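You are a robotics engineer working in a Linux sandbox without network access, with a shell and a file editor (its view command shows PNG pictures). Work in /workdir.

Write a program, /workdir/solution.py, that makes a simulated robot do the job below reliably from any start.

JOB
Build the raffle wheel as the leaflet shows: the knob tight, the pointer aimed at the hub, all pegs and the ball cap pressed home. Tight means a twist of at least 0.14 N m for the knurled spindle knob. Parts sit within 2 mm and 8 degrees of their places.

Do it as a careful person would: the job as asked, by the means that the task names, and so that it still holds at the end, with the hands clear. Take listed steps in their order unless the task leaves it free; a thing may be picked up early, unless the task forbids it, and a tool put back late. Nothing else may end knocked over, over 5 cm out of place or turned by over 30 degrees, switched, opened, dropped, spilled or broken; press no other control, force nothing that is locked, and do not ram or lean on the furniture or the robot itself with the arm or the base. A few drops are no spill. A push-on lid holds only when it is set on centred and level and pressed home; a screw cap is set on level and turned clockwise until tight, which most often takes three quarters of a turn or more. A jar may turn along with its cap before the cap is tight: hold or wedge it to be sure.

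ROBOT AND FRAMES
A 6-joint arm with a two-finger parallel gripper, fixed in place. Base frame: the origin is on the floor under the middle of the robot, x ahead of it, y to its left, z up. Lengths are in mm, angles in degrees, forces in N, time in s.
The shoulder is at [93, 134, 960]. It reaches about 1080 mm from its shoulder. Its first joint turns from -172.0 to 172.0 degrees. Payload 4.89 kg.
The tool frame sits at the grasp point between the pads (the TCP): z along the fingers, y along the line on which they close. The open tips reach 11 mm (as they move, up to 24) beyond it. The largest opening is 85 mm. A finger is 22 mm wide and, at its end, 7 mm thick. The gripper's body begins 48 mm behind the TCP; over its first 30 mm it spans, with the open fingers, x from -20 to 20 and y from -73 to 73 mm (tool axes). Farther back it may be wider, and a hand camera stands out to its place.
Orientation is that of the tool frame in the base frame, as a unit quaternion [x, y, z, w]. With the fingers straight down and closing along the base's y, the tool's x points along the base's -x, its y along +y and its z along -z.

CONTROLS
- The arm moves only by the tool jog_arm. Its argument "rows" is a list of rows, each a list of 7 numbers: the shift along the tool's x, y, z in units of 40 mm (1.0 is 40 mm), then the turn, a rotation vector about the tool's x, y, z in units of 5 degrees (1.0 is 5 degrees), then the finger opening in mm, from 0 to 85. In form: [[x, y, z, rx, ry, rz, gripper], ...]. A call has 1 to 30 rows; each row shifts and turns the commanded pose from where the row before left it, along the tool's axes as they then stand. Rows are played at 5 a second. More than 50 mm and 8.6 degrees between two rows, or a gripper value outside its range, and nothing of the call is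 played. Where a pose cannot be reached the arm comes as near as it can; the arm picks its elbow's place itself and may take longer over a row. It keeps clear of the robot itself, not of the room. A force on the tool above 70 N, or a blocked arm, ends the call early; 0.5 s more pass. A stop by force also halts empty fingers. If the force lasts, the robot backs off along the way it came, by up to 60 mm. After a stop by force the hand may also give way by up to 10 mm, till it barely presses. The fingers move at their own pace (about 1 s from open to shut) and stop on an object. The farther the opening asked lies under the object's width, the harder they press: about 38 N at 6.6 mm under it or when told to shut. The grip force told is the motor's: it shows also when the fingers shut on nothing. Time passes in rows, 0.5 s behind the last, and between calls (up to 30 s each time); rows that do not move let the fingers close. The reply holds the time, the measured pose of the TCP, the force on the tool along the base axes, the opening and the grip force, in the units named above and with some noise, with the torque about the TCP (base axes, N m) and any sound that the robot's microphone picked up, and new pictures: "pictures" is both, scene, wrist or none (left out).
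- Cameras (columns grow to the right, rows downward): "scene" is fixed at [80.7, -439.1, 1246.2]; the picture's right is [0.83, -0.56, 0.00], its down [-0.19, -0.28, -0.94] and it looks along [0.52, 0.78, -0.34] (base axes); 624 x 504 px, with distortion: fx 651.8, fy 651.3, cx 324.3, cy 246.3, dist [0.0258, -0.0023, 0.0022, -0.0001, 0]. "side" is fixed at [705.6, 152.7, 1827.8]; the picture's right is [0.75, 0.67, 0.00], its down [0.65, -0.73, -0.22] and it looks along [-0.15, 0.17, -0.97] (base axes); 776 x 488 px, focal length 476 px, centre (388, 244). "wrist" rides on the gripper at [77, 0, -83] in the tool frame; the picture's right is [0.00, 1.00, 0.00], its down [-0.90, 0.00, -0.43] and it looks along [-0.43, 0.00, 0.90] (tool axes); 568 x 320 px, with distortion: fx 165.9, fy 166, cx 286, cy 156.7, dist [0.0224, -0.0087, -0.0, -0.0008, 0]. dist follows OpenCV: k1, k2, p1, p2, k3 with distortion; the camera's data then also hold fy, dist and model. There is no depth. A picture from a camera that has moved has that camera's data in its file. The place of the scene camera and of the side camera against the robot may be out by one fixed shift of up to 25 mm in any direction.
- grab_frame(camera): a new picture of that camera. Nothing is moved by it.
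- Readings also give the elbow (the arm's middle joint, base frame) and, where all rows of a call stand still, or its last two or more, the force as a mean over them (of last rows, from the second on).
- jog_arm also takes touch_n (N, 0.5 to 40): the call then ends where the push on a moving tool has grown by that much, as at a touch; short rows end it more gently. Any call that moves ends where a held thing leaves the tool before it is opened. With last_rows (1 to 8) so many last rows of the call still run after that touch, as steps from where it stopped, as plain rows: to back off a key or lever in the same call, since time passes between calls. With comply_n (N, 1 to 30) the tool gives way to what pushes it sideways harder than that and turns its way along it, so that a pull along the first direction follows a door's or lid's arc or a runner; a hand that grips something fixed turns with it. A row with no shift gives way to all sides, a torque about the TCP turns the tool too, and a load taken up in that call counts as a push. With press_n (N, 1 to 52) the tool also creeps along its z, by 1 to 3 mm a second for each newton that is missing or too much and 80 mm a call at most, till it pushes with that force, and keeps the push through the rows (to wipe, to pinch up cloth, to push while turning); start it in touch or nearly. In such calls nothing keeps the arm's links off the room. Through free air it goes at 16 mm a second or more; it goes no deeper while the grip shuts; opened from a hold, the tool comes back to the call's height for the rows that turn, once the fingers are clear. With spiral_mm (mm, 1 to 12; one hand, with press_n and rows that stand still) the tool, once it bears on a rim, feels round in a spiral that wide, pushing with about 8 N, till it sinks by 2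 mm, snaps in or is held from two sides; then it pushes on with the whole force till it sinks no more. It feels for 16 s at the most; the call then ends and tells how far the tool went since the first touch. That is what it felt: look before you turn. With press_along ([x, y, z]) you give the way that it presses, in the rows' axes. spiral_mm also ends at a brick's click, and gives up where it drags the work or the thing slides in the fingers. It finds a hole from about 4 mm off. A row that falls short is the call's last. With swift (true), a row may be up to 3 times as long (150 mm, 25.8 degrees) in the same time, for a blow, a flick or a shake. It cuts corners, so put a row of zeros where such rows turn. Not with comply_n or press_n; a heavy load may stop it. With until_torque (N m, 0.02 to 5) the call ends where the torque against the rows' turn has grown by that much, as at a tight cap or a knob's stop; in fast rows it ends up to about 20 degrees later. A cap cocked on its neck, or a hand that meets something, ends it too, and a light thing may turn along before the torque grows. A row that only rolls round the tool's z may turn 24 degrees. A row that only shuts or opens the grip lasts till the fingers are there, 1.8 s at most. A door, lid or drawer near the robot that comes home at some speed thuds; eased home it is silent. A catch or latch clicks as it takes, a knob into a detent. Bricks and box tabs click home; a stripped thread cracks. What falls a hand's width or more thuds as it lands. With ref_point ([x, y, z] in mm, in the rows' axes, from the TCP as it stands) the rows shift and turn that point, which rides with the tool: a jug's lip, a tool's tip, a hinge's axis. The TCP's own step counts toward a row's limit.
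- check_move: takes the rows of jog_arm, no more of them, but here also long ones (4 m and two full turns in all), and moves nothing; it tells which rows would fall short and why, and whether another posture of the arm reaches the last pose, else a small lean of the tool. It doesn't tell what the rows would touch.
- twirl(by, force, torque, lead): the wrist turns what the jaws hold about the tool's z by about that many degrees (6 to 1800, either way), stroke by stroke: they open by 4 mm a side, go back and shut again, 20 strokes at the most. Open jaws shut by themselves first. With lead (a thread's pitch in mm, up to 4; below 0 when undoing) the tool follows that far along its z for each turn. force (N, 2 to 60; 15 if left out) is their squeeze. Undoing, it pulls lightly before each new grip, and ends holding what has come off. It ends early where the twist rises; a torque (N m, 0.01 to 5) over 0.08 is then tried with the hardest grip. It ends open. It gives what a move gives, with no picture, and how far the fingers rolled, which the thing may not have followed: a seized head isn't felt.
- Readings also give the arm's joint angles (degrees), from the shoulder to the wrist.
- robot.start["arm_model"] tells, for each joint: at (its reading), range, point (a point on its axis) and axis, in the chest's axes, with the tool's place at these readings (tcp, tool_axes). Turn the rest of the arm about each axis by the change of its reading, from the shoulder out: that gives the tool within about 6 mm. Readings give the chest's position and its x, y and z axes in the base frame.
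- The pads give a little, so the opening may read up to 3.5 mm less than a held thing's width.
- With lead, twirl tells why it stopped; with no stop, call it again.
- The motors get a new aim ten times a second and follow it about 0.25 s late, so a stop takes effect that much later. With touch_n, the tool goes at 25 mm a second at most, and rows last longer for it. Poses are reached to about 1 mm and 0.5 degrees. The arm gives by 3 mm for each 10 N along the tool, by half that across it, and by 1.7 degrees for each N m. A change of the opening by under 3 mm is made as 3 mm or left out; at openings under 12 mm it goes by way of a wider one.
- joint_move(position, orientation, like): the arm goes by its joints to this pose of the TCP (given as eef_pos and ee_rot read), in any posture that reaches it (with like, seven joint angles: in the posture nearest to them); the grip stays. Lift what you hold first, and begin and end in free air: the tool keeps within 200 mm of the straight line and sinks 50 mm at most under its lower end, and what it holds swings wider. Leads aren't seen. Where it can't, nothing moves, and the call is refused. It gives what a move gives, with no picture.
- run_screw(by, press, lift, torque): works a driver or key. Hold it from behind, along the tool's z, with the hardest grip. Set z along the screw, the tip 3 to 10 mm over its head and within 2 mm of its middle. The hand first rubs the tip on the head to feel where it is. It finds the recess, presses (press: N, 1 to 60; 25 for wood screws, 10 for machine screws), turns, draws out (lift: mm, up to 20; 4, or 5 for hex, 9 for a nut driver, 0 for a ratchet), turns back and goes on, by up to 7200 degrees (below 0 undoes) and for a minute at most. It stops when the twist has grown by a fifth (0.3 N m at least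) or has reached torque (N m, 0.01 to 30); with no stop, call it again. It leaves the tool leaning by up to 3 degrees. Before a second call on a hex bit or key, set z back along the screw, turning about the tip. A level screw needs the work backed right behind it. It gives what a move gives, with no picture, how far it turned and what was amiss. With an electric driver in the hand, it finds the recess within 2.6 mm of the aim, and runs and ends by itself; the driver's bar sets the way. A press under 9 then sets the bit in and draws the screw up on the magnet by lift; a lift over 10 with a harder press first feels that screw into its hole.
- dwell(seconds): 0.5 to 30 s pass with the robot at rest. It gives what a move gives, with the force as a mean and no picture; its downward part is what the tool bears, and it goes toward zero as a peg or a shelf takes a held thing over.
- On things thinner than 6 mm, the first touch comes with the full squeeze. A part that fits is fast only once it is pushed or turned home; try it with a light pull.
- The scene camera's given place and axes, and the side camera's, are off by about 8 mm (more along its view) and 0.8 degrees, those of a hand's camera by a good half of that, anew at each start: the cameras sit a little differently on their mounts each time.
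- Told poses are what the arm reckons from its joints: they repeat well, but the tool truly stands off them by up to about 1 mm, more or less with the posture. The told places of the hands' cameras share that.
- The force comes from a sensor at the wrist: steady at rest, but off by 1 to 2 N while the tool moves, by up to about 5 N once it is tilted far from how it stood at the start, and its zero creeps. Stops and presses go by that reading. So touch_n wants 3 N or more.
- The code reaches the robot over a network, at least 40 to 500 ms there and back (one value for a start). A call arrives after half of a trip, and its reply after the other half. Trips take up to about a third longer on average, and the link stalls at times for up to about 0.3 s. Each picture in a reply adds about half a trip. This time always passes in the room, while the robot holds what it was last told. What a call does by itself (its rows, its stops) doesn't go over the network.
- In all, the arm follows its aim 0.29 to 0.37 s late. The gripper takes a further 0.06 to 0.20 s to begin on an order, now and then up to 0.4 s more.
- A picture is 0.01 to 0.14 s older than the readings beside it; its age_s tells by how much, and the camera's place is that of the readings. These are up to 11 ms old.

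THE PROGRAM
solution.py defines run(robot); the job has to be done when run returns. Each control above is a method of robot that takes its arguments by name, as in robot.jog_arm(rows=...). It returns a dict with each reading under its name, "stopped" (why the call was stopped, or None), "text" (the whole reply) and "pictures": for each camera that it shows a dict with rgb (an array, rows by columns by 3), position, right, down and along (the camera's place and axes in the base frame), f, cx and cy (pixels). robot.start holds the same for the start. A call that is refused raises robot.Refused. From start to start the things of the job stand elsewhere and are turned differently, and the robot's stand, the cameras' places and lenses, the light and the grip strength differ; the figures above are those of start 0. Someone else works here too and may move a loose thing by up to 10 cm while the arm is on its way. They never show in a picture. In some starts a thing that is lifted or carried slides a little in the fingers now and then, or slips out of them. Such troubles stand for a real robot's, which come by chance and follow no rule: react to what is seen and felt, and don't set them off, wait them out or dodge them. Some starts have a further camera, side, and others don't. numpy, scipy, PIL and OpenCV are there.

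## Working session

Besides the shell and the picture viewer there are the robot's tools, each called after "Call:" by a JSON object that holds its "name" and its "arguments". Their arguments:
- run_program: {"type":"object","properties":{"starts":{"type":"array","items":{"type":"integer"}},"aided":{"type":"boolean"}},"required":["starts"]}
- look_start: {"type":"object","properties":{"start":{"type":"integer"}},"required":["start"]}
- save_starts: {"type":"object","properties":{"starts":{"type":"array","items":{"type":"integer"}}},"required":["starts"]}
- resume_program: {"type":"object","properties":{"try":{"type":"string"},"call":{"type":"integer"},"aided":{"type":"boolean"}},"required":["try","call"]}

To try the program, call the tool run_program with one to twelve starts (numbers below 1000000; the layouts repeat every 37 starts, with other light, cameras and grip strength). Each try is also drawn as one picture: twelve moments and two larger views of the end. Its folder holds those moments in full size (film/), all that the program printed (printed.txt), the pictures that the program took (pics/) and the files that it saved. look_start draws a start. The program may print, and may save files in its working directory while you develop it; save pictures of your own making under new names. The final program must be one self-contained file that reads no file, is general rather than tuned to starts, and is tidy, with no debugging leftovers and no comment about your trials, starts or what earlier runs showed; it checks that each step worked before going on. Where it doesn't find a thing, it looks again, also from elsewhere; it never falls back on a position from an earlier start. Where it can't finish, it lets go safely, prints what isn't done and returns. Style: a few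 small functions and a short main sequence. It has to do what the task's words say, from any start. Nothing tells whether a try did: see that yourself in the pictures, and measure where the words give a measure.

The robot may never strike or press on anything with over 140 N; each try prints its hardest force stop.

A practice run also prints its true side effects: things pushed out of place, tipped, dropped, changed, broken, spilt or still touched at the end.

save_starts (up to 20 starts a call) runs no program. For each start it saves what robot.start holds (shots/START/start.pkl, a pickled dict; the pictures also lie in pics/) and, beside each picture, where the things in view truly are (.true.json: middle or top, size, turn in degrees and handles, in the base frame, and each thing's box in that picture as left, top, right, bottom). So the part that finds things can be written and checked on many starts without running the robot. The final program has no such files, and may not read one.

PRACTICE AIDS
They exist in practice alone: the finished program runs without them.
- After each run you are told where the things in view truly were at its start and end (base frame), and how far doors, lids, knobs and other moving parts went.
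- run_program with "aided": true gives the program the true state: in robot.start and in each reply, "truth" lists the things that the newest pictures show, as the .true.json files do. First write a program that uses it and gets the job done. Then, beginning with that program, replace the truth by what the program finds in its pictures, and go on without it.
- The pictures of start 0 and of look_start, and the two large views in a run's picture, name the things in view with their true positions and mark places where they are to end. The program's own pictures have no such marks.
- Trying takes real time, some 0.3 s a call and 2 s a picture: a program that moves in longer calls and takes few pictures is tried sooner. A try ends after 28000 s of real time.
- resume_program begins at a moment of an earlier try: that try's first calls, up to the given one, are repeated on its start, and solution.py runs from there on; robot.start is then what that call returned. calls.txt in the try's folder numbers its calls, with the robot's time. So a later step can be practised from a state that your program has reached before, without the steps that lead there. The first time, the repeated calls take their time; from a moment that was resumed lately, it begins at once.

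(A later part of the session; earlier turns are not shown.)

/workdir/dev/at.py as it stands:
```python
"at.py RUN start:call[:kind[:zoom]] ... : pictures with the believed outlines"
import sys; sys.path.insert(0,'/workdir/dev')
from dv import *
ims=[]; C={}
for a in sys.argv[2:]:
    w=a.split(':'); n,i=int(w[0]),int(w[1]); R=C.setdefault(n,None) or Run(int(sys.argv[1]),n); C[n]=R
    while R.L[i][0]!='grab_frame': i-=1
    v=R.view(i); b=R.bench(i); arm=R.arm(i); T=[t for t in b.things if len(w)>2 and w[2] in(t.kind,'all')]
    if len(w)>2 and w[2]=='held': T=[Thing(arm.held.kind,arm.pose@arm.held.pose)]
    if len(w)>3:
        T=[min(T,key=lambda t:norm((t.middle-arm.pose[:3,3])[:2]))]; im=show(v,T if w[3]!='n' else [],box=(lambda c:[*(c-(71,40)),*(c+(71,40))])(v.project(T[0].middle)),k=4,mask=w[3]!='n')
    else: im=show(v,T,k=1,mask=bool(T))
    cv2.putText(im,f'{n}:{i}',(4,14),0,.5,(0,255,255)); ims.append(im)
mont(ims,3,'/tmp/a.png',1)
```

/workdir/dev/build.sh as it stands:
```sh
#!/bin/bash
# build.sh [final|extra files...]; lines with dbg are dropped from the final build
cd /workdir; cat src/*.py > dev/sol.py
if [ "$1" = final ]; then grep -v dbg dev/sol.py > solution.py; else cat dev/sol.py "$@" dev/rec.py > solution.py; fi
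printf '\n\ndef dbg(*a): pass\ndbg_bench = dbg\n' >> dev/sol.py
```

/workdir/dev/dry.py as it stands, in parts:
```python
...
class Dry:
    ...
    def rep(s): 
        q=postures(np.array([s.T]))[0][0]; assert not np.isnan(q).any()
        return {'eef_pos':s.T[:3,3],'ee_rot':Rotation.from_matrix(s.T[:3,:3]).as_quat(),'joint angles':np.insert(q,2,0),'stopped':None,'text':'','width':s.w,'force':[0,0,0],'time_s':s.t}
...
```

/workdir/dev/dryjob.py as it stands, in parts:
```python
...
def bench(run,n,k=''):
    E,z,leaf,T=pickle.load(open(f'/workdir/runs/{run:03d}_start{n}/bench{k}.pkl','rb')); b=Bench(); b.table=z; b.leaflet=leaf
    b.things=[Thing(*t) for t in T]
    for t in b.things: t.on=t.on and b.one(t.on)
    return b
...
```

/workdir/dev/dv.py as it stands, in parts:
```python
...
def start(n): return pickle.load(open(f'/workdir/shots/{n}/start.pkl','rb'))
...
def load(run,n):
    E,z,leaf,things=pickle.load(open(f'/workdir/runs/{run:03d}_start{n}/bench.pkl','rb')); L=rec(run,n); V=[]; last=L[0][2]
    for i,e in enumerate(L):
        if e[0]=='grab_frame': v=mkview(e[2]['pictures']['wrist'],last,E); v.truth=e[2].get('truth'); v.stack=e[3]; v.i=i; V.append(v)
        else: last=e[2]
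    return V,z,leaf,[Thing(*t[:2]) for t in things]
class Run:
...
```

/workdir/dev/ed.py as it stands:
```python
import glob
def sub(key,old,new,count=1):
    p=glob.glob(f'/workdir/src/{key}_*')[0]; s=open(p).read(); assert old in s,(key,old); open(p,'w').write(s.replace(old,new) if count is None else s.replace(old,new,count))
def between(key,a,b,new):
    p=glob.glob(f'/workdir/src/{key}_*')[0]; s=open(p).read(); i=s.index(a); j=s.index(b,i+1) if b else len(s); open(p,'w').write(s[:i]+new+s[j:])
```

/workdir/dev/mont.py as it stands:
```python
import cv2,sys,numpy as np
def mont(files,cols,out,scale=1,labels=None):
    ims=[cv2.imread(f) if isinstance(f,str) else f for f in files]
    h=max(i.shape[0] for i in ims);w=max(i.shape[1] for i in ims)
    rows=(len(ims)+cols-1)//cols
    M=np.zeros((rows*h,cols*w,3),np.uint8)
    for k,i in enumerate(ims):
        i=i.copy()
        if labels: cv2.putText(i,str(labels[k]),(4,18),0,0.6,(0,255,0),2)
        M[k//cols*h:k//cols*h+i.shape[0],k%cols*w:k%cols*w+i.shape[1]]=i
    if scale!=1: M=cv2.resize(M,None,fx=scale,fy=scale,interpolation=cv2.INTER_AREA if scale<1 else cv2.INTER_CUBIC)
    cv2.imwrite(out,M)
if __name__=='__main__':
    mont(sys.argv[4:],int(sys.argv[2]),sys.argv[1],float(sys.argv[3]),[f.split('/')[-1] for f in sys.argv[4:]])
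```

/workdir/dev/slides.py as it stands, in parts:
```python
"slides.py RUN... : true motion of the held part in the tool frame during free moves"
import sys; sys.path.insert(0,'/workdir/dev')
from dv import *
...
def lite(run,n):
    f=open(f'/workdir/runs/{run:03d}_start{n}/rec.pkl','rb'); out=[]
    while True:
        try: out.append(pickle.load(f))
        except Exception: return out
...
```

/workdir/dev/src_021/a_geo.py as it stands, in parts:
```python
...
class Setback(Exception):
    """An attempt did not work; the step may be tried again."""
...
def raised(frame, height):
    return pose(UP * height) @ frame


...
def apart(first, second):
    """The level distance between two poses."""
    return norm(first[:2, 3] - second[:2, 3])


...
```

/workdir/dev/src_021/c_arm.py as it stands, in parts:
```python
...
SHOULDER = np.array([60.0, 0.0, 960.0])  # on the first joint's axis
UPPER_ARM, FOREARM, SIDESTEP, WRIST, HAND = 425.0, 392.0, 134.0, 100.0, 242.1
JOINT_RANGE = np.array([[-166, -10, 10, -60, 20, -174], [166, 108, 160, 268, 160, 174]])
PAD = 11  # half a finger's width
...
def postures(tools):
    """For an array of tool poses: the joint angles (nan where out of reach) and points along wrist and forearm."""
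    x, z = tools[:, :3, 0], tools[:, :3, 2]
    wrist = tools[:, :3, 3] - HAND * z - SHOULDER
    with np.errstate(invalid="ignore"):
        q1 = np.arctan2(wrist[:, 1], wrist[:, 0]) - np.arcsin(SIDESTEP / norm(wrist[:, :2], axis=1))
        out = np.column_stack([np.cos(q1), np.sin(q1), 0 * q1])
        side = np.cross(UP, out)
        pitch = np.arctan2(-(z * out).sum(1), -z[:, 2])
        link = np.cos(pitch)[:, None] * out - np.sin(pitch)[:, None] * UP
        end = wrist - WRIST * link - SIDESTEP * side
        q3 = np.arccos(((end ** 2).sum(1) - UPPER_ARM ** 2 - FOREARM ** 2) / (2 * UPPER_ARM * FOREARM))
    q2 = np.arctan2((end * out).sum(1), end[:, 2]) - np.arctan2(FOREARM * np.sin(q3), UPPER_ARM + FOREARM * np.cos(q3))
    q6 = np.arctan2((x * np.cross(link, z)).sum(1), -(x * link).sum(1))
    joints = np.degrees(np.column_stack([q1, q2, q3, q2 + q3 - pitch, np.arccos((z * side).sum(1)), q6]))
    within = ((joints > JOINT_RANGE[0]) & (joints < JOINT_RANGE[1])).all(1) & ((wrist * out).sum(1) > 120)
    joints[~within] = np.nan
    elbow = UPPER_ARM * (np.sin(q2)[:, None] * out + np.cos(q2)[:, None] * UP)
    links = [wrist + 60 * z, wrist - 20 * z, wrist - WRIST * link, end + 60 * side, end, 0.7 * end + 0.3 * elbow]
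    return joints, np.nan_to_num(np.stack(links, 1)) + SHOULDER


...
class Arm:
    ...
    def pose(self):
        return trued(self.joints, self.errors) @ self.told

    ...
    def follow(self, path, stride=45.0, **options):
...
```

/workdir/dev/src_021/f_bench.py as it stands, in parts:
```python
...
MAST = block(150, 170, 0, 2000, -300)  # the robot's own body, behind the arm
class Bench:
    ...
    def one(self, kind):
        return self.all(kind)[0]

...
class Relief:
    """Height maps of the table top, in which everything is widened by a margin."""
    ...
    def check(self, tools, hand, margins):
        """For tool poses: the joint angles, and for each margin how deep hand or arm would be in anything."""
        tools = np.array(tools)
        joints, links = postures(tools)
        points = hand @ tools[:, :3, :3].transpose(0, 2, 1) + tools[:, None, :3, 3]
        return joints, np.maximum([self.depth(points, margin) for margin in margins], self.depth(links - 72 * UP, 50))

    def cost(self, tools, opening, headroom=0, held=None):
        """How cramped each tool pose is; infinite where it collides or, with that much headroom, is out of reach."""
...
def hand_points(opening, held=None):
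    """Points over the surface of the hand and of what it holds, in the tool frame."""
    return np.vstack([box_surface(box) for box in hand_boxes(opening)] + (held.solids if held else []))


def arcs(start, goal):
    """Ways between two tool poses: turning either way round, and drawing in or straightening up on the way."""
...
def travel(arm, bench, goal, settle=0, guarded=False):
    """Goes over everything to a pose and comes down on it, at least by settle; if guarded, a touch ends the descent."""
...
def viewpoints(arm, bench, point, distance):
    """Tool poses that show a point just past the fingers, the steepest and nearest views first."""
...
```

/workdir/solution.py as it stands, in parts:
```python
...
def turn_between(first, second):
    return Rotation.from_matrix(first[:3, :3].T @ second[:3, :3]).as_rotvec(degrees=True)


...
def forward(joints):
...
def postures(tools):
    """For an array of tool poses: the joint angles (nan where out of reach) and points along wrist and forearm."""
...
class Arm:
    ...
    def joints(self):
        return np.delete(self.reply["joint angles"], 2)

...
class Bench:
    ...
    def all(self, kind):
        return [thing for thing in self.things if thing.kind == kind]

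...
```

```bash
cd /workdir; grep -E "try|^\[[0-9 ]*\] peg \[|SLID|grip" runs/021_start185/dbg.txt | awk -F'[][ ]' '$2>560 && $2<720' | cut -c1-130; echo; grep -E "try|^\[[0-9 ]*\] peg \[|SLID|grip" runs/021_start187/dbg.txt | awk -F'[][ ]' '$2>520 && $2<720' | cut -c1-130
```

```text
[569 1156]    try 0.82 1.01 False [-0.13  0.74  5.68] [0.1, 4.7, 8.6]
[584 1177]    try -0.86 1.41 False [-0.17 -0.05  5.65] [-0.4, 1.2, 9.2]
[599 1197]    try -0.97 -0.39 False [0.67 0.19 5.39] [0.3, 0.8, 10.0]
[614 1218]    try 0.99 -0.33 False [ 0.85 -0.07  5.13] [0.0, 1.4, 8.7]
[628 1237]    try -1.5 -0.18 False [0.87 0.41 5.69] [-0.6, 1.2, 8.7]
[643 1257]    try 2.43 0.59 False [0.46 0.31 5.78] [-0.2, 1.2, 11.4]
[657 1276]    try -0.43 1.86 False [ 0.05 -0.42  5.7 ] [0.0, 1.6, 8.7]
[700 1350] peg [762.51 458.97 773.28] False cost 21.57
[707 1375]   grip 12.1 [-2.7, -0.6, -1.2] [ 0.82 -0.72 -0.24]

[533 1113]    try -1.11 -0.11 False [-0.51  0.25  4.53] [-1.2, -1.6, 8.3]
[549 1133]    try 0.57 0.18 False [-0.36 -0.48  3.55] [-2.5, -1.9, 10.4]
[565 1152]    try -0.49 0.72 False [-0.43 -0.47  3.51] [-1.9, -2.0, 9.5]
[581 1172]    try -1.33 -1.04 False [0.17 0.83 4.37] [-1.8, -2.0, 9.8]
[596 1190]    try -1.27 -0.17 False [-0.76 -0.18  4.55] [-2.6, -1.9, 9.7]
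[611 1209]    try 2.6 0.09 False [ 0.18 -0.48  4.5 ] [-1.3, -1.7, 10.1]
[627 1228]    try 1.06 1.06 False [-0.07  0.67  4.16] [-2.1, -1.8, 10.2]
[643 1248]    try -0.88 -0.88 False [0.39 0.83 4.35] [-1.4, -1.6, 10.2]
[686 1324] peg [762.37 460.77 772.51] False cost 20.78
[693 1348]   grip 11.6 [0.2, -0.9, 0.3] [0.19 0.35 0.26]
[714 1374]    try 0.2 0.23 True [-0.09 -0.14 -3.96] [-1.4, -1.4, 9.8]
[716 1378] peg [716.21 460.72 772.51] False cost 22.7
```

```bash
cd /workdir; cat > /tmp/q.py <<'E'
import sys; sys.path.insert(0,'/workdir/dev')
from slides import *
L=lite(21,190)
for i in (209,211,213,214,215):
    r=L[i][2]; print(i,L[i][3][-3:],r.get('joint angles'),r.get('eef_pos'),r.get('ee_rot'),r.get('text','')[:330].replace('\n',' | '))
E
python /tmp/q.py;  grep -E "try|^\[[0-9 ]*\] peg \[|SLID|grip|in hand|refresh peg" runs/021_start185/dbg.txt | awk -F'[][ ]' '$2>495 && $2<560' | cut -c1-130; echo; grep -E "try|^\[[0-9 ]*\] peg \[|SLID|grip|in hand|refresh peg" runs/021_start187/dbg.txt | awk -F'[][ ]' '$2>475 && $2<530' | cut -c1-130
```

```text
209 ['travel', 'follow', 'play'] [-73.1, 20.8, 0.0, 111.1, 144.9, 78.5, 138.5] [407.2, -514.4, 886.4] [0.954, -0.258, 0.145, 0.04] time_s: 324.5 | eef_pos: [407.2, -514.4, 886.4] | ee_rot: [0.954, -0.258, 0.145, 0.04] | force: [0.9, 0.0, -0.1] | ft_torque: [-0.01, 0.09, 0.0] | width: 42.3 | gripper_force: 0.0 | joint angles: [-73.1, 20.8, 0.0, 111.1, 144.9, 78.5, 138.5] | elbow: [110.9, -142.0, 1356.9] | joints allow a turn about the tool's z of: [30.0, -310.0] | chest positio
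211 ['travel', 'follow', 'play'] [-109.2, 6.3, 0.0, 134.9, 139.9, 73.1, 86.4] [125.9, -432.5, 842.6] [0.98, -0.136, 0.146, 0.018] time_s: 353.1 | eef_pos: [125.9, -432.5, 842.6] | ee_rot: [0.98, -0.136, 0.146, 0.018] | force: [1.6, -0.6, 0.6] | ft_torque: [0.07, 0.22, 0.02] | width: 42.3 | gripper_force: 0.0 | joint angles: [-109.2, 6.3, 0.0, 134.9, 139.9, 73.1, 86.4] | elbow: [51.0, -46.9, 1382.0] | out of reach, approached as far as the arm can: row 8 (row 8: the arm woul
213 ['shift', 'follow', 'play'] [-109.1, 6.1, 0.0, 134.8, 139.5, 73.3, 86.5] [125.9, -432.7, 844.6] [0.98, -0.136, 0.145, 0.018] time_s: 355.2 | eef_pos: [125.9, -432.7, 844.6] | ee_rot: [0.98, -0.136, 0.145, 0.018] | force: [1.0, -0.1, 0.3] | ft_torque: [-0.01, 0.14, 0.0] | width: 42.3 | gripper_force: 0.0 | joint angles: [-109.1, 6.1, 0.0, 134.8, 139.5, 73.3, 86.5] | elbow: [52.0, -44.9, 1383.1] | out of reach, approached as far as the arm can: row 1 (row 1: the arm woul
214 ['travel', 'follow', 'play'] [-92.9, 23.2, 0.0, 75.0, 99.9, 102.2, -97.4] [109.4, -665.6, 1062.0] [-0.038, 0.993, -0.006, -0.108] time_s: 361.1 | eef_pos: [109.4, -665.6, 1062.0] | ee_rot: [-0.038, 0.993, -0.006, -0.108] | force: [-0.1, 1.0, -0.3] | ft_torque: [-0.15, 0.03, 0.0] | width: 42.3 | gripper_force: 0.1 | joint angles: [-92.9, 23.2, 0.0, 75.0, 99.9, 102.2, -97.4] | elbow: [58.9, -167.0, 1351.0] | joints allow a turn about the tool's z of: [270.0, -70.0] | chest posi
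215 ['sweep', 'overview', 'look'] None None None taken
[498 1052]    try 0.47 0.58 True [ 0.35 -0.53 -4.07] [1.1, 2.0, 11.1]
[500 1056] peg [716.83 550.92 773.28] False cost 26.55
[502 1061]   refresh peg 0.93 [-0.29  0.43  0.  ] [-0.  0. -0.]
[504 1064]   refresh peg 0.83 [ 0.16 -0.07  0.01] [-0.  0. -0.]
[507 1070]   grip 12.1 [1.0, 3.5, 1.4] [-0.1   0.19 -0.22]
[509 1072]   in hand 0.27 0.41 0.76 [0.39 0.   0.45] -0.0
[511 1077]   in hand 0.31 0.37 0.4 [ 0.12 -0.    0.34] -0.0
[514 1081]   in hand 0.27 0.35 1.02 [0.55 0.   0.57] -0.0
[522 1093]    try -0.08 0.08 False [0.55 0.47 5.06] [-0.6, 4.5, 8.4]
[524 1094]   in hand 0.27 0.36 1.02 [0.56 0.   0.55] -0.0
[526 1098]   in hand 0.3 0.34 0.39 [ 0.12 -0.    0.33] -0.0
[529 1102]   in hand 0.22 0.35 1.12 [0.61 0.   0.61] -0.0
[537 1113]    try 1.51 0.79 False [-0.23  0.34  5.42] [0.1, 1.5, 8.9]
[539 1115]   in hand 0.28 0.4 1.0 [0.52 0.   0.57] -0.0
[541 1118]   in hand 0.31 0.38 0.41 [ 0.12 -0.    0.35] -0.0
[544 1122]   in hand 0.32 0.35 0.9 [0.46 0.   0.53] -0.0
[554 1136]    try 0.32 -0.6 False [ 0.59 -0.22  3.11] [-0.2, 1.4, 9.0]
[556 1138]   in hand 0.29 0.37 0.96 [0.52 0.   0.53] -0.0
[558 1141]   in hand 0.31 0.39 0.4 [ 0.12 -0.    0.35] -0.0

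[476 1036]    try -1.06 -0.06 True [ 0.02  0.13 -3.66] [-1.8, -1.5, 11.6]
[478 1039] peg [762.01 553.52 772.51] False cost 25.66
[480 1043]   refresh peg 0.9 [ 0.15 -1.23  0.  ] [-0. -0. -0.]
[482 1046]   refresh peg 0.87 [0.25 0.11 0.02] [-0. -0. -0.]
[485 1052]   grip 11.9 [0.1, -0.7, 0.5] [-0.08  0.38  0.88]
[487 1054]   in hand 0.27 0.4 0.7 [ 0.4  -0.    0.46] -0.0
[489 1059]   in hand 0.19 0.24 1.17 [0.74 0.   0.68] -0.0
[492 1062]   in hand 0.21 0.3 1.12 [ 0.71 -0.    0.65] -0.0
[501 1074]    try -0.49 0.02 False [0.12 0.41 3.56] [-0.8, -1.8, 9.9]
[503 1075]   in hand 0.2 0.36 1.18 [ 0.75 -0.    0.69] -0.0
[505 1078]   in hand 0.23 0.26 1.19 [0.75 0.   0.69] -0.0
[508 1082]   in hand 0.24 0.27 0.75 [ 0.46 -0.    0.46] -0.0
[518 1094]    try 0.58 -0.53 False [-0.1   0.25  1.72] [-2.4, -1.8, 9.9]
[520 1096]   in hand 0.2 0.3 0.82 [ 0.51 -0.    0.5 ] -0.0
[522 1099]   in hand 0.24 0.27 1.13 [0.71 0.   0.68] -0.0
[525 1103]   in hand 0.22 0.27 0.68 [ 0.42 -0.    0.41] -0.0
```

```bash
cd /workdir; awk -F'[][ ]' '$2>545 && $2<555' runs/021_start185/dbg.txt | grep -E "press|try"| cut -c1-100;  awk -F'[][ ]' '$2>492 && $2<519' runs/021_start187/dbg.txt | grep -E "press|try" | cut -c1-100; cat dev/hits.py; python dev/hits.py 21 | cut -c1-220 | tail -30; python - <<'E'
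import sys; sys.path.insert(0,'/workdir/dev')
from slides import *
L=lite(21,190)
for i in (211,213):
    t=L[i][2]['text']; print(t[t.index('out of reach'):][:400])
E
```

```text
[548 1128]    press 8 9.53 0.3 
[549 1130]    press 8 6.63 1.1 
[550 1131]    press 8 5.33 2.3 
[551 1132]    press 8 4.33 4.7 
[552 1134]    press 8 3.83 6.2 
[553 1135]    press 8 3.33 7.4 
[554 1136]    press 8 3.03 9.2 
[554 1136]    try 0.32 -0.6 False [ 0.59 -0.22  3.11] [-0.2, 1.4, 9.0]
[496 1068]    press 8 7.43 0.3 
[497 1069]    press 8 5.73 1.0 
[498 1070]    press 8 4.63 3.0 
[499 1071]    press 8 4.23 4.4 
[500 1072]    press 8 3.73 6.7 
[501 1074]    press 8 3.53 9.7 
[501 1074]    try -0.49 0.02 False [0.12 0.41 3.56] [-0.8, -1.8, 9.9]
[512 1087]    press 8 8.26 -0.1 
[513 1089]    press 8 6.46 0.5 
[514 1090]    press 8 4.76 0.8 
[515 1091]    press 8 3.46 2.3 
[516 1092]    press 8 2.86 5.2 
[517 1093]    press 8 2.06 7.5 
[518 1094]    press 8 1.66 9.5 
[518 1094]    try 0.58 -0.53 False [-0.1   0.25  1.72] [-2.4, -1.8, 9.9]
"hits.py RUN [starts]: offsets tried for each peg/cap (hand axes); * = went in"
import sys,glob,re
for f in sorted(glob.glob(f'/workdir/runs/{int(sys.argv[1]):03d}_*/dbg.txt')):
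    n=f.split('start')[-1].split('/')[0]
    if sys.argv[2:] and n not in sys.argv[2:]: continue
    out=[]; kind=None
    for l in open(f):
        m=re.match(r'\[(\d+) \d+\] (\w+) \[.*\] (\w+) cost',l)
        if m: kind=m[2]; head=f"\n  {m[1]} {kind}{'L' if m[3]=='True' else ''}"
        m=re.match(r'\[(\d+) \d+\]    try (\S+) (\S+) (\w+) \[\s*\S+\s+\S+\s+([-\d.]+)',l)
        if m and kind in('peg','cap'): out.append(f"{head} ({float(m[2]):.1f},{float(m[3]):.1f}){'*' if m[4]=='True' else '%.0f'%float(m[5])}"); head=''
    print(n,''.join(out))
214 
  336 pegL (0.2,0.5)*
  390 pegL (0.1,-0.3)*
  468 peg (0.3,0.3)*
  497 pegL (-0.2,-0.2)1 (0.2,0.7)2 (1.3,-0.4)2 (-1.6,-0.5)*
  575 pegL (-0.9,-0.6)*
  603 pegL (-0.4,-1.2)*
  683 peg (0.5,-0.1)3 (-1.3,0.5)3 (-0.9,-0.8)3 (-1.1,0.9)*
  765 pegL (-0.2,-0.3)*
  795 peg (-0.2,0.4)5 (-0.5,0.4)5 (-1.8,0.0)5 (-0.5,1.6)5 (0.8,0.2)*
  888 peg (-0.3,0.9)5 (0.6,0.1)4 (0.2,-0.8)*
  948 peg (0.1,-0.5)*
  976 peg (0.8,-0.4)*
  1005 peg (-0.2,-0.3)*
  1034 peg (0.5,-0.6)4 (-0.7,-0.1)4 (1.3,0.9)*
  1139 cap (0.3,0.3)8 (-1.4,0.4)*
217 
  189 pegL (-0.6,0.4)4 (0.6,0.1)4 (-0.2,-0.6)4 (2.1,-1.5)5 (-1.6,-0.6)*
  282 pegL (-0.4,-0.8)*
  357 pegL (-0.5,-0.4)*
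  397 pegL (-0.3,-0.5)*
  426 peg (0.0,-0.0)*
  454 peg (-0.4,-1.0)7 (0.3,1.0)*
  498 peg (0.2,-0.1)*
  527 peg (-0.7,-0.2)*
  556 peg (0.3,0.1)*
  586 peg (0.6,0.5)*
  614 peg (0.1,0.5)5 (1.7,-0.5)*
  660 peg (0.3,-0.0)*
  736 cap (0.9,-0.4)*
out of reach, approached as far as the arm can: row 8 (row 8: the arm would meet the robot's body; short by 18.0 mm and 1.0 degrees)
joints allow a turn about the tool's z of: [80.0, -260.0]
chest position: [-0.0, 0.1, 960.0]
chest axes: [[1.0, -0.0001, 0.0], [0.0001, 1.0, 0.0], [0.0, 0.0, 1.0]]
out of reach, approached as far as the arm can: row 1 (row 1: the arm would meet the robot's body; short by 6.0 mm and 0.0 degrees)
joints allow a turn about the tool's z of: [80.0, -260.0]
chest position: [-0.0, 0.1, 960.0]
chest axes: [[1.0, 0.0, 0.0], [0.0, 1.0, 0.0], [0.0, 0.0, 1.0]]
```

```bash
cd /workdir; cat > dev/x22.py <<'E'


def run(robot):
    import pickle
    arm = Arm(robot); rng = np.random.default_rng(int(abs(robot.start['eef_pos'][0]))); out = []
    sign = np.sign(robot.start['eef_pos'][1])
    while len(out) < 500:
        q = np.r_[sign * rng.uniform(60, 150), rng.uniform(-10, 50), rng.uniform(70, 154), 0, rng.uniform(45, 135), np.clip(arm.joints[5] + rng.uniform(-60, 60), -160, 160)]
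        q[3] = q[1] + q[2] + rng.uniform(-50, 50)
        goal = forward(q)
        if not 770 < goal[2, 3] < 1080 or not np.isfinite(postures(goal[None])[0]).all(): continue
        mid = q.copy(); mid[1:5] = 30, 70, 100, 90
        half = mid.copy(); half[0] = (mid[0] + arm.joints[0]) / 2
        rows, here = [], arm.told
        for there in (forward(half), forward(mid), goal):
            step = inv(here) @ there
            rows.append([*(step[:3, 3] / 40), *(turn_between(here, there) / 5), 85]); here = there
        try: r = robot.check_move(rows=np.array(rows, float).tolist())
        except robot.Refused as e: out.append((q, 'REFUSED ' + str(e))); continue
        out.append((q, r['text']))
    pickle.dump(out, open('probe.pkl', 'wb'))
E
cat src/*.py dev/x22.py | grep -v dbg > solution.py; python -c "import ast;ast.parse(open('/workdir/solution.py').read())"
```

```text
(no output)
```

Call:
{"name": "run_program", "arguments": {"starts": [190,120], "aided": true}}

```text
start 190: the program ran to its end; ended at 58 s after 500 calls; force stops 0; side effects: none; picture: runs/022_start190/film.png
truly, at the start (base frame, mm): raffle wheel base middle [600.0, -474.0, 790.0], turned 179.0 degrees; brass thrust collar middle [293.0, -343.0, 755.0], turned -145.0 degrees; number wheel middle [939.0, -431.0, 766.0], turned -161.0 degrees; blue fibre washer middle [210.0, -317.0, 752.0], turned -121.0 degrees; green pillar middle [553.0, -299.0, 765.0], turned 39.0 degrees; brass pointer middle [365.0, -406.0, 755.0], turned -164.0 degrees; knurled spindle knob middle [204.0, -409.0, 760.0], turned 179.0 degrees; wheel peg middle [379.0, -509.0, 772.0], turned -180.0 degrees; wheel peg middle [333.0, -509.0, 772.0], turned -180.0 degrees; wheel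 peg middle [287.0, -423.0, 756.0], turned 142.0 degrees; wheel peg middle [146.0, -390.0, 756.0], turned -174.0 degrees; wheel peg middle [379.0, -555.0, 772.0], turned -180.0 degrees; wheel peg middle [333.0, -555.0, 772.0], turned -180.0 degrees; wheel peg middle [287.0, -555.0, 772.0], turned -180.0 degrees; wheel peg middle [241.0, -555.0, 772.0], turned -180.0 degrees; wheel peg middle [379.0, -601.0, 772.0], turned -180.0 degrees
truly, at the end (base frame, mm): raffle wheel base middle [600.0, -474.0, 790.0], turned 179.0 degrees; brass thrust collar middle [293.0, -343.0, 755.0], turned -145.0 degrees; number wheel middle [939.0, -431.0, 766.0], turned -161.0 degrees; blue fibre washer middle [210.0, -317.0, 752.0], turned -121.0 degrees; green pillar middle [553.0, -299.0, 765.0], turned 39.0 degrees; brass pointer middle [365.0, -406.0, 755.0], turned -164.0 degrees; knurled spindle knob middle [204.0, -409.0, 760.0], turned 179.0 degrees; wheel peg middle [379.0, -509.0, 772.0], turned -180.0 degrees; wheel peg middle [333.0, -509.0, 772.0], turned -180.0 degrees; wheel peg middle [287.0, -423.0, 756.0], turned 142.0 degrees; wheel peg middle [146.0, -390.0, 756.0], turned -174.0 degrees; wheel peg middle [379.0, -555.0, 772.0], turned -180.0 degrees; wheel peg middle [333.0, -555.0, 772.0], turned -180.0 degrees; wheel peg middle [287.0, -555.0, 772.0], turned -180.0 degrees; wheel peg middle [241.0, -555.0, 772.0], turned -180.0 degrees; wheel peg middle [379.0, -601.0, 772.0], turned -180.0 degrees

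start 120: the program ran to its end; ended at 95 s after 500 calls; force stops 0; side effects: none; picture: runs/022_start120/film.png
truly, at the start (base frame, mm): raffle wheel base middle [450.0, 490.0, 790.0], turned 0.0 degrees; brass thrust collar middle [790.0, 387.0, 755.0], turned 116.0 degrees; number wheel middle [110.0, 457.0, 766.0], turned 13.0 degrees; blue fibre washer middle [876.0, 545.0, 752.0], turned 80.0 degrees; green pillar middle [726.0, 395.0, 765.0], turned 19.0 degrees; brass pointer middle [702.0, 332.0, 755.0], turned -166.0 degrees; knurled spindle knob middle [777.0, 294.0, 760.0], turned 116.0 degrees; wheel peg middle [649.0, 415.0, 756.0], turned -150.0 degrees; wheel peg middle [710.0, 446.0, 756.0], turned -130.0 degrees; wheel peg middle [796.0, 461.0, 756.0], turned 48.0 degrees; wheel peg middle [940.0, 565.0, 756.0], turned 119.0 degrees; wheel peg middle [671.0, 555.0, 772.0], turned 0.0 degrees; wheel peg middle [717.0, 555.0, 772.0], turned 0.0 degrees; wheel peg middle [763.0, 555.0, 772.0], turned 0.0 degrees; wheel peg middle [882.0, 479.0, 756.0], turned 91.0 degrees; wheel peg middle [671.0, 601.0, 772.0], turned 0.0 degrees
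truly, at the end (base frame, mm): raffle wheel base middle [450.0, 490.0, 790.0], turned 0.0 degrees; brass thrust collar middle [790.0, 387.0, 755.0], turned 116.0 degrees; number wheel middle [110.0, 457.0, 766.0], turned 13.0 degrees; blue fibre washer middle [876.0, 545.0, 752.0], turned 80.0 degrees; green pillar middle [726.0, 395.0, 765.0], turned 19.0 degrees; brass pointer middle [702.0, 332.0, 755.0], turned -166.0 degrees; knurled spindle knob middle [777.0, 294.0, 760.0], turned 116.0 degrees; wheel peg middle [649.0, 415.0, 756.0], turned -150.0 degrees; wheel peg middle [710.0, 446.0, 756.0], turned -130.0 degrees; wheel peg middle [796.0, 461.0, 756.0], turned 48.0 degrees; wheel peg middle [940.0, 565.0, 756.0], turned 119.0 degrees; wheel peg middle [671.0, 555.0, 772.0], turned 0.0 degrees; wheel peg middle [717.0, 555.0, 772.0], turned 0.0 degrees; wheel peg middle [763.0, 555.0, 772.0], turned 0.0 degrees; wheel peg middle [882.0, 479.0, 756.0], turned 91.0 degrees; wheel peg middle [671.0, 601.0, 772.0], turned 0.0 degrees
```

```bash
cd /workdir; dev/build.sh; cat > /tmp/p.py <<'E'
import sys,re,collections; sys.path.insert(0,'/workdir/dev')
from dv import *
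rel=Relief(750,[MAST])
for n in (190,120):
    P=pickle.load(open(f'/workdir/runs/022_start{n}/probe.pkl','rb'))
    print(collections.Counter(re.sub(r'[\d.]+ (mm|deg)','',t)[:110] for q,t in P).most_common(6))
    bad=[];ok=0
    for q,t in P:
        c=rel.cost(forward(q)[None],60)[0][0]
        if c<np.inf:
            if 'row 3: ' in t and 'row 2: ' not in t and 'row 1: ' not in t: bad.append((q,t))
            else: ok+=1
    print(n,ok,len(bad))
    for q,t in sorted(bad,key=lambda b:abs(b[0][0]))[:40]:
        links=postures(forward(q)[None])[1][0]
        print(q.round(0),'tcp',forward(q)[:3,3].round(0),'wr',links[1].round(0),'end',links[4].round(0),t[t.index('row 3: ')+25:][:42])
E
python /tmp/p.py | cut -c1-700
```

```text
[('every row is in reach', 269), ("would fall short: row 2, 3 (row 2: the arm would meet the robot's body; short by  and rees; no clear posture r", 176), ("would fall short: row 1, 2, 3 (row 1: the arm would meet the robot's body; short by  and rees; no clear postur", 23), ("would fall short: row 2, 3 (row 2: the arm would meet the robot's body; short by  and rees; another posture of", 11), ("would fall short: row 3 (row 3: the arm would meet the robot's body; short by  and rees; another posture of th", 9), ("would fall short: row 3 (row 3: the arm would meet the robot's body; short by  and rees; no clear posture reac", 9)]
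190 409 17
[-87.   1. 146. 104. 102. -43.] tcp [ 152. -129.  815.] wr [ 217. -299. 1005.] end [  73. -220. 1058.]  the robot's body; short by 46.0 mm and 3.
[-106.   -6.  154.  139.   87. -134.] tcp [ 141. -261.  798.] wr [ 116. -293. 1057.] end [  15. -160. 1052.]  the robot's body; short by 7.0 mm and 0.0
[-106.    2.  154.  154.   57. -113.] tcp [ 241. -334.  824.] wr [ 102. -300. 1043.] end [  11. -169. 1029.]  the robot's body; short by 101.0 mm and 7
[-108.   -2.  148.  171.  128.  -73.] tcp [ -67. -353.  924.] wr [ 112. -319. 1113.] end [  -2. -195. 1057.]  the robot's body; short by 75.0 mm and 9.
[-108.   -2.  152.  186.  104.  -74.] tcp [   9. -403.  911.] wr [ 114. -282. 1118.] end [   4. -172. 1044.]  the robot's body; short by 90.0 mm and 10
[-109.    4.  124.  149.   66.  -81.] tcp [ 113. -559.  973.] wr [  42. -442. 1196.] end [ -50. -320. 1143.]  the robot's body; short by 167.0 mm and 2
[-109.   39.  112.  199.   50.  -21.] tcp [ 118. -721.  897.] wr [   7. -526. 1033.] end [ -89. -433.  948.]  the robot's body; short by 122.0 mm and 3
[-110.   13.  107.   83.  107.  -41.] tcp [  -8. -376.  937.] wr [  11. -542. 1139.] end [ -88. -408. 1183.]  the robot's body; short by 264.0 mm and 3
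[-110.    2.  125.  173.   72.  -70.] tcp [  59. -603. 1069.] wr [  46. -404. 1239.] end [ -55. -309. 1153.]  the robot's body; short by 147.0 mm and 4
[-110.   18.  122.  188.  125.  -76.] tcp [-151. -557.  996.] wr [  43. -461. 1143.] end [ -73. -358. 1059.]  the robot's body; short by 156.0 mm and 5
[-111.    9.  144.  164.  119.  -95.] tcp [ -59. -361.  838.] wr [  75. -368. 1063.] end [ -26. -228. 1028.]  the robot's body; short by 357.0 mm and 2
[-111.   17.  148.  200.  128.  -35.] tcp [-104. -385.  890.] wr [  90. -333. 1058.] end [ -21. -213.  987.]  the robot's body; short by 324.0 mm and 4
[-111.   20.   98.   90.   71. -129.] tcp [  90. -516.  930.] wr [ -32. -594. 1149.] end [-116. -458. 1179.]  the robot's body; short by 222.0 mm and 2
[-111.   42.  133.  219.  131.  -63.] tcp [-151. -472.  825.] wr [  59. -406.  968.] end [ -55. -295.  887.]  the robot's body; short by 302.0 mm and 5
[-111.   21.   78.   77.   97.  -42.] tcp [ -39. -542. 1037.] wr [ -46. -644. 1278.] end [-136. -501. 1297.]  the robot's body; short by 148.0 mm and 2
[-112.   29.   90.  165.   73.  -32.] tcp [ -39. -805. 1044.] wr [ -46. -612. 1221.] end [-144. -511. 1137.]  the robot's body; short by 115.0 mm and 4
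[-112.   12.  127.  124.  119.  -42.] tcp [ -71. -368.  850.] wr [  28. -469. 1071.] end [ -69. -322. 1079.]  the robot's body; short by 370.0 mm and 3
[('every row is in reach', 344), ("would fall short: row 2, 3 (row 2: the arm would meet the robot's body; short by  and rees; no clear posture r", 131), ("would fall short: row 3 (row 3: the arm would meet the robot's body; short by  and rees; no clear posture reac", 21), ("would fall short: row 2, 3 (row 2: the arm would meet the robot's body; short by  and rees; another posture of", 3), ("would fall short: row 3 (row 3: the arm would meet the robot's body; short by  and rees; another posture of th", 1)]
120 334 5
[ 76.   2. 151. 109. 113. 126.] tcp [ 50. 117. 807.] wr [-10. 305. 979.] end [ 108.  189. 1036.]  the robot's body; short by 26.0 mm and 2.
[ 97.  10. 151. 117. 128. 118.] tcp [ 58. 141. 802.] wr [-121.  264.  949.] end [  35.  200. 1008.]  the robot's body; short by 12.0 mm and 1.
[ 99. -10. 117.  63. 115.  33.] tcp [  -4.  216. 1037.] wr [-140.  361. 1208.] end [  14.  298. 1264.]  the robot's body; short by 41.0 mm and 4.
[106.  -4. 121. 142. 123.  20.] tcp [ -81.  476. 1063.] wr [-191.  346. 1262.] end [ -29.  307. 1204.]  the robot's body; short by 6.0 mm and 1.0
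[125.  48. 113. 211. 121.  90.] tcp [-331.  539.  814.] wr [-344.  320.  958.] end [-196.  362.  871.]  the robot's body; short by 226.0 mm and 5
```

```bash
cd /workdir; python - <<'E'
import sys; sys.path.insert(0,'/workdir/dev')
from ed import *
sub('c','[[-166, -10, 10, -60, 20, -174], [166, 108,','[[-106, -10, 10, -60, 20, -174], [115, 108,')
E
dev/build.sh; cat dev/dry.py | head -50; cat > /tmp/r.py <<'E'
import sys; sys.path.insert(0,'/workdir/dev')
from dryjob import *
import dv
R=dv.Run(21,146); i=max(k for k,e in enumerate(R.L) if e[0]=='grab_frame'); arm=R.arm(i); b=R.bench(i)
print(i,len(R.L),arm.joints,arm.pose[:3,3])
for p in ((962,489,757),(976,413,757)):
    T=viewpoints(arm,b,np.array(p,float),180)+viewpoints(arm,b,np.array(p,float),230)
    arm.follow=lambda *a,**k:True
    for t in T:
        try: travel(arm,b,t)
        except Setback as e: print(p,len(T),postures(t[None])[0].round(0),t[:3,3].round(0))
E
python /tmp/r.py | head -30
```

```text
"kinematic stand-in for the robot: follows the rows exactly"
from dv import *
class Dry:
    Refused=RuntimeError
    def __init__(s,n): s.start=start(n); s.T=Arm(s).pose; s.t=0; s.w=85
    def rep(s): 
        q=postures(np.array([s.T]))[0][0]; assert not np.isnan(q).any()
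        return {'eef_pos':s.T[:3,3],'ee_rot':Rotation.from_matrix(s.T[:3,:3]).as_quat(),'joint angles':np.insert(q,2,0),'stopped':None,'text':'','width':s.w,'force':[0,0,0],'time_s':s.t}
    def jog_arm(s,rows,**k):
        for r in rows:
            assert norm(r[:3])*40<=50 and norm(r[3:6])*5<=8.6; s.T=s.T@pose(np.array(r[:3])*40,np.array(r[3:6])*5); s.w=r[6]
        s.t+=len(rows)*.2+.8; return s.rep()
    def grab_frame(s,camera): s.t+=.4; return s.start
101 102 [  2.1  82.7  16.3 101.9  35.1  93.8] [963.73 364.71 821.02]
```

```bash
cd /workdir; cat > /tmp/r.py <<'E'
import sys; sys.path.insert(0,'/workdir/dev')
from dryjob import *
import dv,time
rng=np.random.default_rng(1)
for run,n in ((18,146),(20,177),(21,190),(21,187)):
    b=bench(run,n); r=Dry(n%37); arm=Arm(r); arm.follow=lambda *a,**k:True
    things=sorted(b.things,key=lambda t:-norm(t.middle-SHOULDER)); things=things[:3]+things[-2:]+[b.one('wheel')]
    T=[viewpoints(arm,b,t.middle,180)+viewpoints(arm,b,t.middle,230) for t in things]
    bad=0;t0=time.time()
    for k in range(150):
        a,c=[(lambda L:L[rng.integers(len(L))])(T[rng.integers(len(T))]) for _ in range(2)]
        r.T=a; arm.reply=r.rep()
        try: travel(arm,b,c)
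        except Setback: bad+=1; print(n,postures(np.array([a,c]))[0].round(0).tolist())
    print(n,[len(t) for t in T],'bad',bad,time.time()-t0)
E
python /tmp/r.py | head -40
```

```text
146 [30, 34, 39, 179, 152, 152] bad 0 12.81028413772583
177 [[21.0, 69.0, 31.0, 116.0, 96.0, -159.0], [3.0, 79.0, 25.0, 109.0, 35.0, 96.0]]
177 [19, 30, 36, 148, 135, 135] bad 1 12.633367776870728
190 [[-95.0, 1.0, 125.0, 117.0, 93.0, 160.0], [-30.0, 65.0, 38.0, 118.0, 98.0, -151.0]]
190 [40, 180, 194, 136, 103, 40] bad 1 11.796497821807861
187 [[16.0, 50.0, 79.0, 156.0, 76.0, 154.0], [86.0, -1.0, 149.0, 161.0, 101.0, -140.0]]
187 [45, 66, 99, 189, 157, 157] bad 1 12.078359365463257
```

```bash
cd /workdir; python - <<'E'
import sys; sys.path.insert(0,'/workdir/dev')
from ed import *
between('f','def travel(','def viewpoints','''def best_route(arm, bench, goal):
    """The shortest path over everything to a pose or above it; empty if there is none."""
    relief, best, least = bench.relief(wary=apart(arm.pose, goal) > 60), [], np.inf
    hand = hand_points(max(arm.opening, arm.reply["width"]), arm.held)
    for path in map(np.array, sorted(arcs(arm.pose, goal), key=len)):
        if len(path) > least:
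            break
        needed = path[:, 2, 3] + relief.check(path, hand, (12,))[1][0] + 12
        ramps = needed - 8 * np.maximum(np.abs(np.subtract.outer(*[range(len(path))] * 2)) - 3, 0)
        path[:, 2, 3] = np.maximum(path[:, 2, 3], ramps.max(1))
        joints = postures(path)[0][1:]
        joints = joints[np.isfinite(joints[:9, 0]).argmax():]  # the arm may begin just outside its usual range
        cost = len(path) + max(needed.max() - bench.table - 160, 0) / 4
        if cost < least and np.abs(np.diff(joints, axis=0, prepend=[arm.joints])).max() < 45:
            best, least = [path[0]] * (2 if path[0, 2, 3] > arm.pose[2, 3] + 4 else 0) + list(path[2::2]), cost
    return best


def travel(arm, bench, goal, settle=0, guarded=False):
    """Goes to a pose and comes down on it, at least by settle; if guarded, a touch ends the descent."""
    over = best_route(arm, bench, raised(goal, settle))
    if not over:  # by way of an easy posture, high up
        swing, *_, roll = np.nanmean([arm.joints, postures(goal[None])[0][0]], 0)
        arm.follow(best_route(arm, bench, forward((swing, 20, 80, 100, 90, roll))))
        over = best_route(arm, bench, raised(goal, settle))
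    if not over:
        raise Setback("there is no free way for the arm")
    fall = over[-1][2, 3] - goal[2, 3]
    down = [raised(goal, height) for height in (fall, fall / 2, min(fall / 4, 3), 0) if fall > 2]
    if not (arm.follow(over) and arm.follow(down[1:], 5, touch_n=10) if guarded else arm.follow(over + down)):
        raise Setback(arm.reply["stopped"] or "the arm fell short")


''')
E
dev/build.sh; sed -i 's/; arm.follow=lambda \*a,\*\*k:True//' /tmp/r.py; python /tmp/r.py | head; python dev/at.py 21 200:218:peg 200:220:peg 200:220:peg:z 217:314:peg 217:316:peg 217:316:peg:z
```

```text
146 [30, 34, 39, 179, 152, 152] bad 0 12.664194583892822
177 [19, 30, 36, 148, 135, 135] bad 0 12.900233507156372
190 [40, 180, 194, 136, 103, 40] bad 0 12.51388430595398
187 [45, 66, 99, 189, 157, 157] bad 0 12.831024408340454
```

View /tmp/a.png

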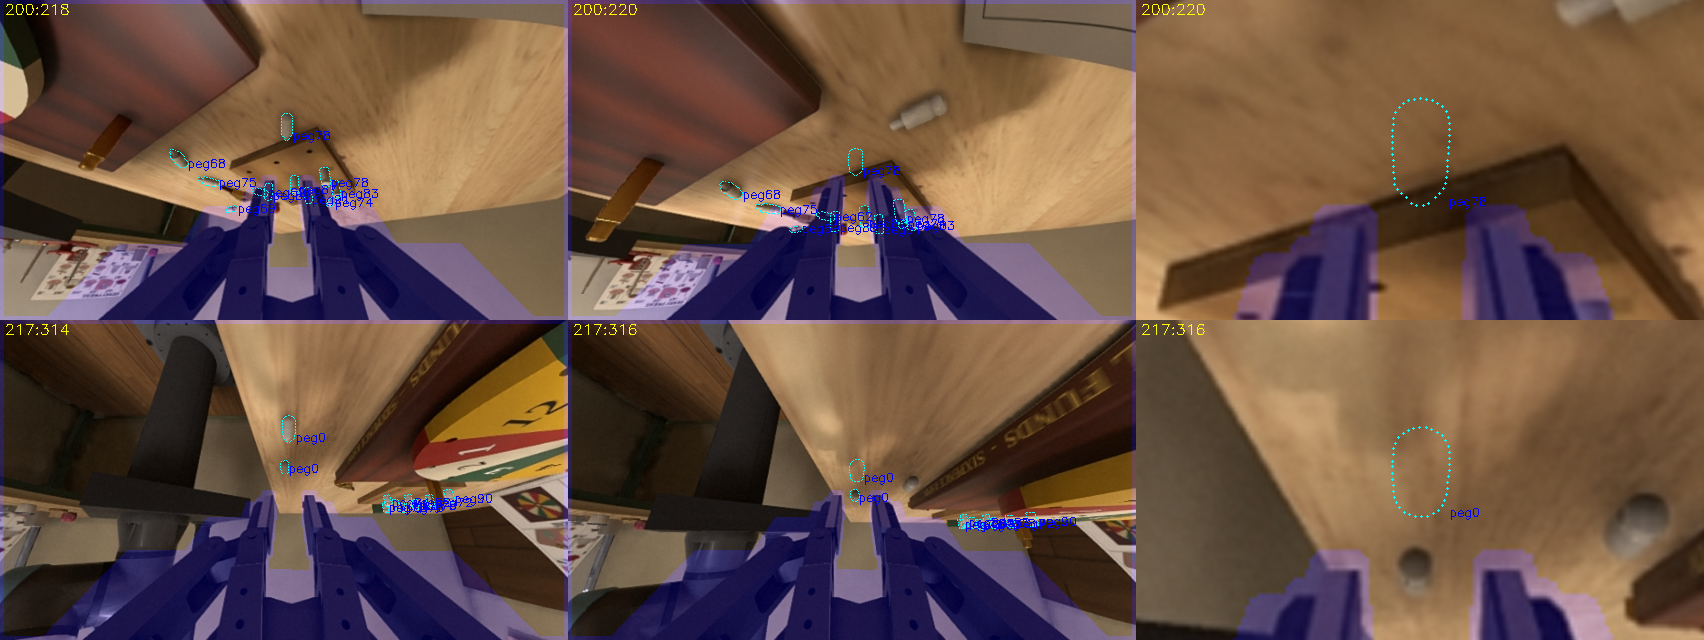

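```bash
cd /workdir; cat dev/build.sh; dev/build.sh final; wc solution.py; awk 'length>120{print FILENAME": "FNR": "length}' src/*.py | wc -l; grep -v dbg src/*.py | awk -F: '{l=$0; sub(/^[^:]*:/,"",l); if (length(l)>120) print substr($1,5,1)": "l}'; python - <<'E'
import ast,re,collections
s=open('/workdir/solution.py').read(); t=ast.parse(s)
names=collections.Counter(re.findall(r'[A-Za-z_]\w*',s))
for n in ast.walk(t):
    if isinstance(n,(ast.FunctionDef,ast.ClassDef)) and names[n.name]<2: print('unused',n.name)
    if isinstance(n,ast.alias) and names[(n.asname or n.name)]<2: print('import',n.name)
    if isinstance(n,ast.FunctionDef):
        st={x.id for x in ast.walk(n) if isinstance(x,ast.Name) and isinstance(x.ctx,ast.Store)}|{a.arg for a in n.args.args}
        ld={x.id for x in ast.walk(n) if isinstance(x,ast.Name) and isinstance(x.ctx,ast.Load)}
        if st-ld-{'_','self'}: print(n.name,st-ld-{'_','self'})
for n in t.body:
    if isinstance(n,ast.Assign):
        for x in ast.walk(n.targets[0]):
            if isinstance(x,ast.Name) and names[x.id]<2: print('const',x.id)
E
```

```text
#!/bin/bash
# build.sh [final|extra files...]; lines with dbg are dropped from the final build
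cd /workdir; cat src/*.py > dev/sol.py
if [ "$1" = final ]; then grep -v dbg dev/sol.py > solution.py; else cat dev/sol.py "$@" dev/rec.py > solution.py; fi
printf '\n\ndef dbg(*a): pass\ndbg_bench = dbg\n' >> dev/sol.py
 1451  9306 70959 solution.py
25
b:     "cap": [lathe((7.5, 0), (7.5, 9)), lathe(*[(9 * np.cos(a), 14 + 9 * np.sin(a)) for a in np.linspace(-0.6, 1.5, 9)])],
c:               ((-7.5, 7.5), (gap + 2, gap + 15), (tip - 19, tip - 10)), ((-14, 14), (gap + 2, gap + 15), (tip - 45, tip - 19)),
c:               ((-20, 20), (gap + 2, gap + 30), (tip - 62, tip - 42)), ((-20, 20), (4 + gap / 2, 62 + gap / 4), (-78, tip - 62))]
c:     body = [((-40, 40), (-42, 42), (-150, -72)), ((-60, -35), (-30, 30), (-120, -70)), ((40, 101), (-19, 19), (-113, -75))]
c:         """Takes the load's foot or the fingertips through poses without turning, as the wrist sticks on a slight turn."""
d:         self.lens = np.array([[picture["f"], 0, picture["cx"]], [0, picture.get("fy", picture["f"]), picture["cy"]], [0, 0, 1]])
d:         gaps = [np.concatenate([misfit(*pair, about(middle, probe)) for pair in matches]) for probe in np.eye(7, 6) * 0.1]
e:         rim = cv2.convexHull(view.project(max(thing.solids, key=lambda solid: np.ptp(solid, axis=0).prod())).astype(np.float32))[:, 0]
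e:         return norm(view.pose[:3, 3] - point) + 1000 * (1 - sample(view.clear, view.project(point + circle(15, 0))).mean())
e:     return [carry(frame, block(100 - slant * z / 2, half, 0, z + 10, 100 + slant * z / 2)) for z in range(0, LEAFLET_TOP, 10)]
f:         solids = [MAST] + self.leaflet + [solid for thing in self.things if thing is not without for solid in thing.solids]
g:         chosen.append(max(tools, key=lambda tool: min(norm(turn_between(tool, other)) + 100 * norm((tool - other)[:3, 2])
g:     part = surest(fit(views, Thing(kind, raised(home, height)), NEAR, (1, 1, 5, FIXED, FIXED, 5)) for height in range(0, 50, 4))
g:     perched = [fit(nearest_views(views, peg.middle), Thing("peg", raised(peg.pose, SHANK)), NEAR, (2, 2, 2, FIXED, FIXED, FIXED))
g:                  find(views, ways_to_lie(kind, height, tilt), ground, middle, reach, 2 if reach < 300 else 4 + 2 * missing)]
h:     by_the_edge = [replace(hold, penalty=hold.penalty + 30, leans=(-15, -4, 4, 15), inset=4.5) for hold in (across[0], endwise)]
h:     empty = [seat for seat in seats if all(apart(peg.pose, wheel.pose @ seat) > 20 for peg in bench.all(kind) if peg.on is wheel)]
h:     return best_grip(arm, relief, part, goals, part.kind == "knob") if part.kind == "peg" or part.pose[2, 2] > 0.9 else Plan()
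h:     """The stroke of the shut fingertips that pushes a part to where it has most room, but not towards the table's edge."""
i:     play, least = ((1.5, FIXED, 1.5, FIXED, FIXED, FIXED), 2.2) if arm.held.kind in SAG else ((1.5, FIXED, 1.5, FIXED, 3, FIXED), 1.2)
i:     if norm(after - before, axis=1).mean() > least and found.score > max(fit([from_hand], arm.held, ()).score + 0.1, 0.4):
i:         take_hold(arm, bench, wheel, best_grip(arm, bench.relief(without=wheel), wheel, wheel.pose[None] @ level(yaw=error)))
```

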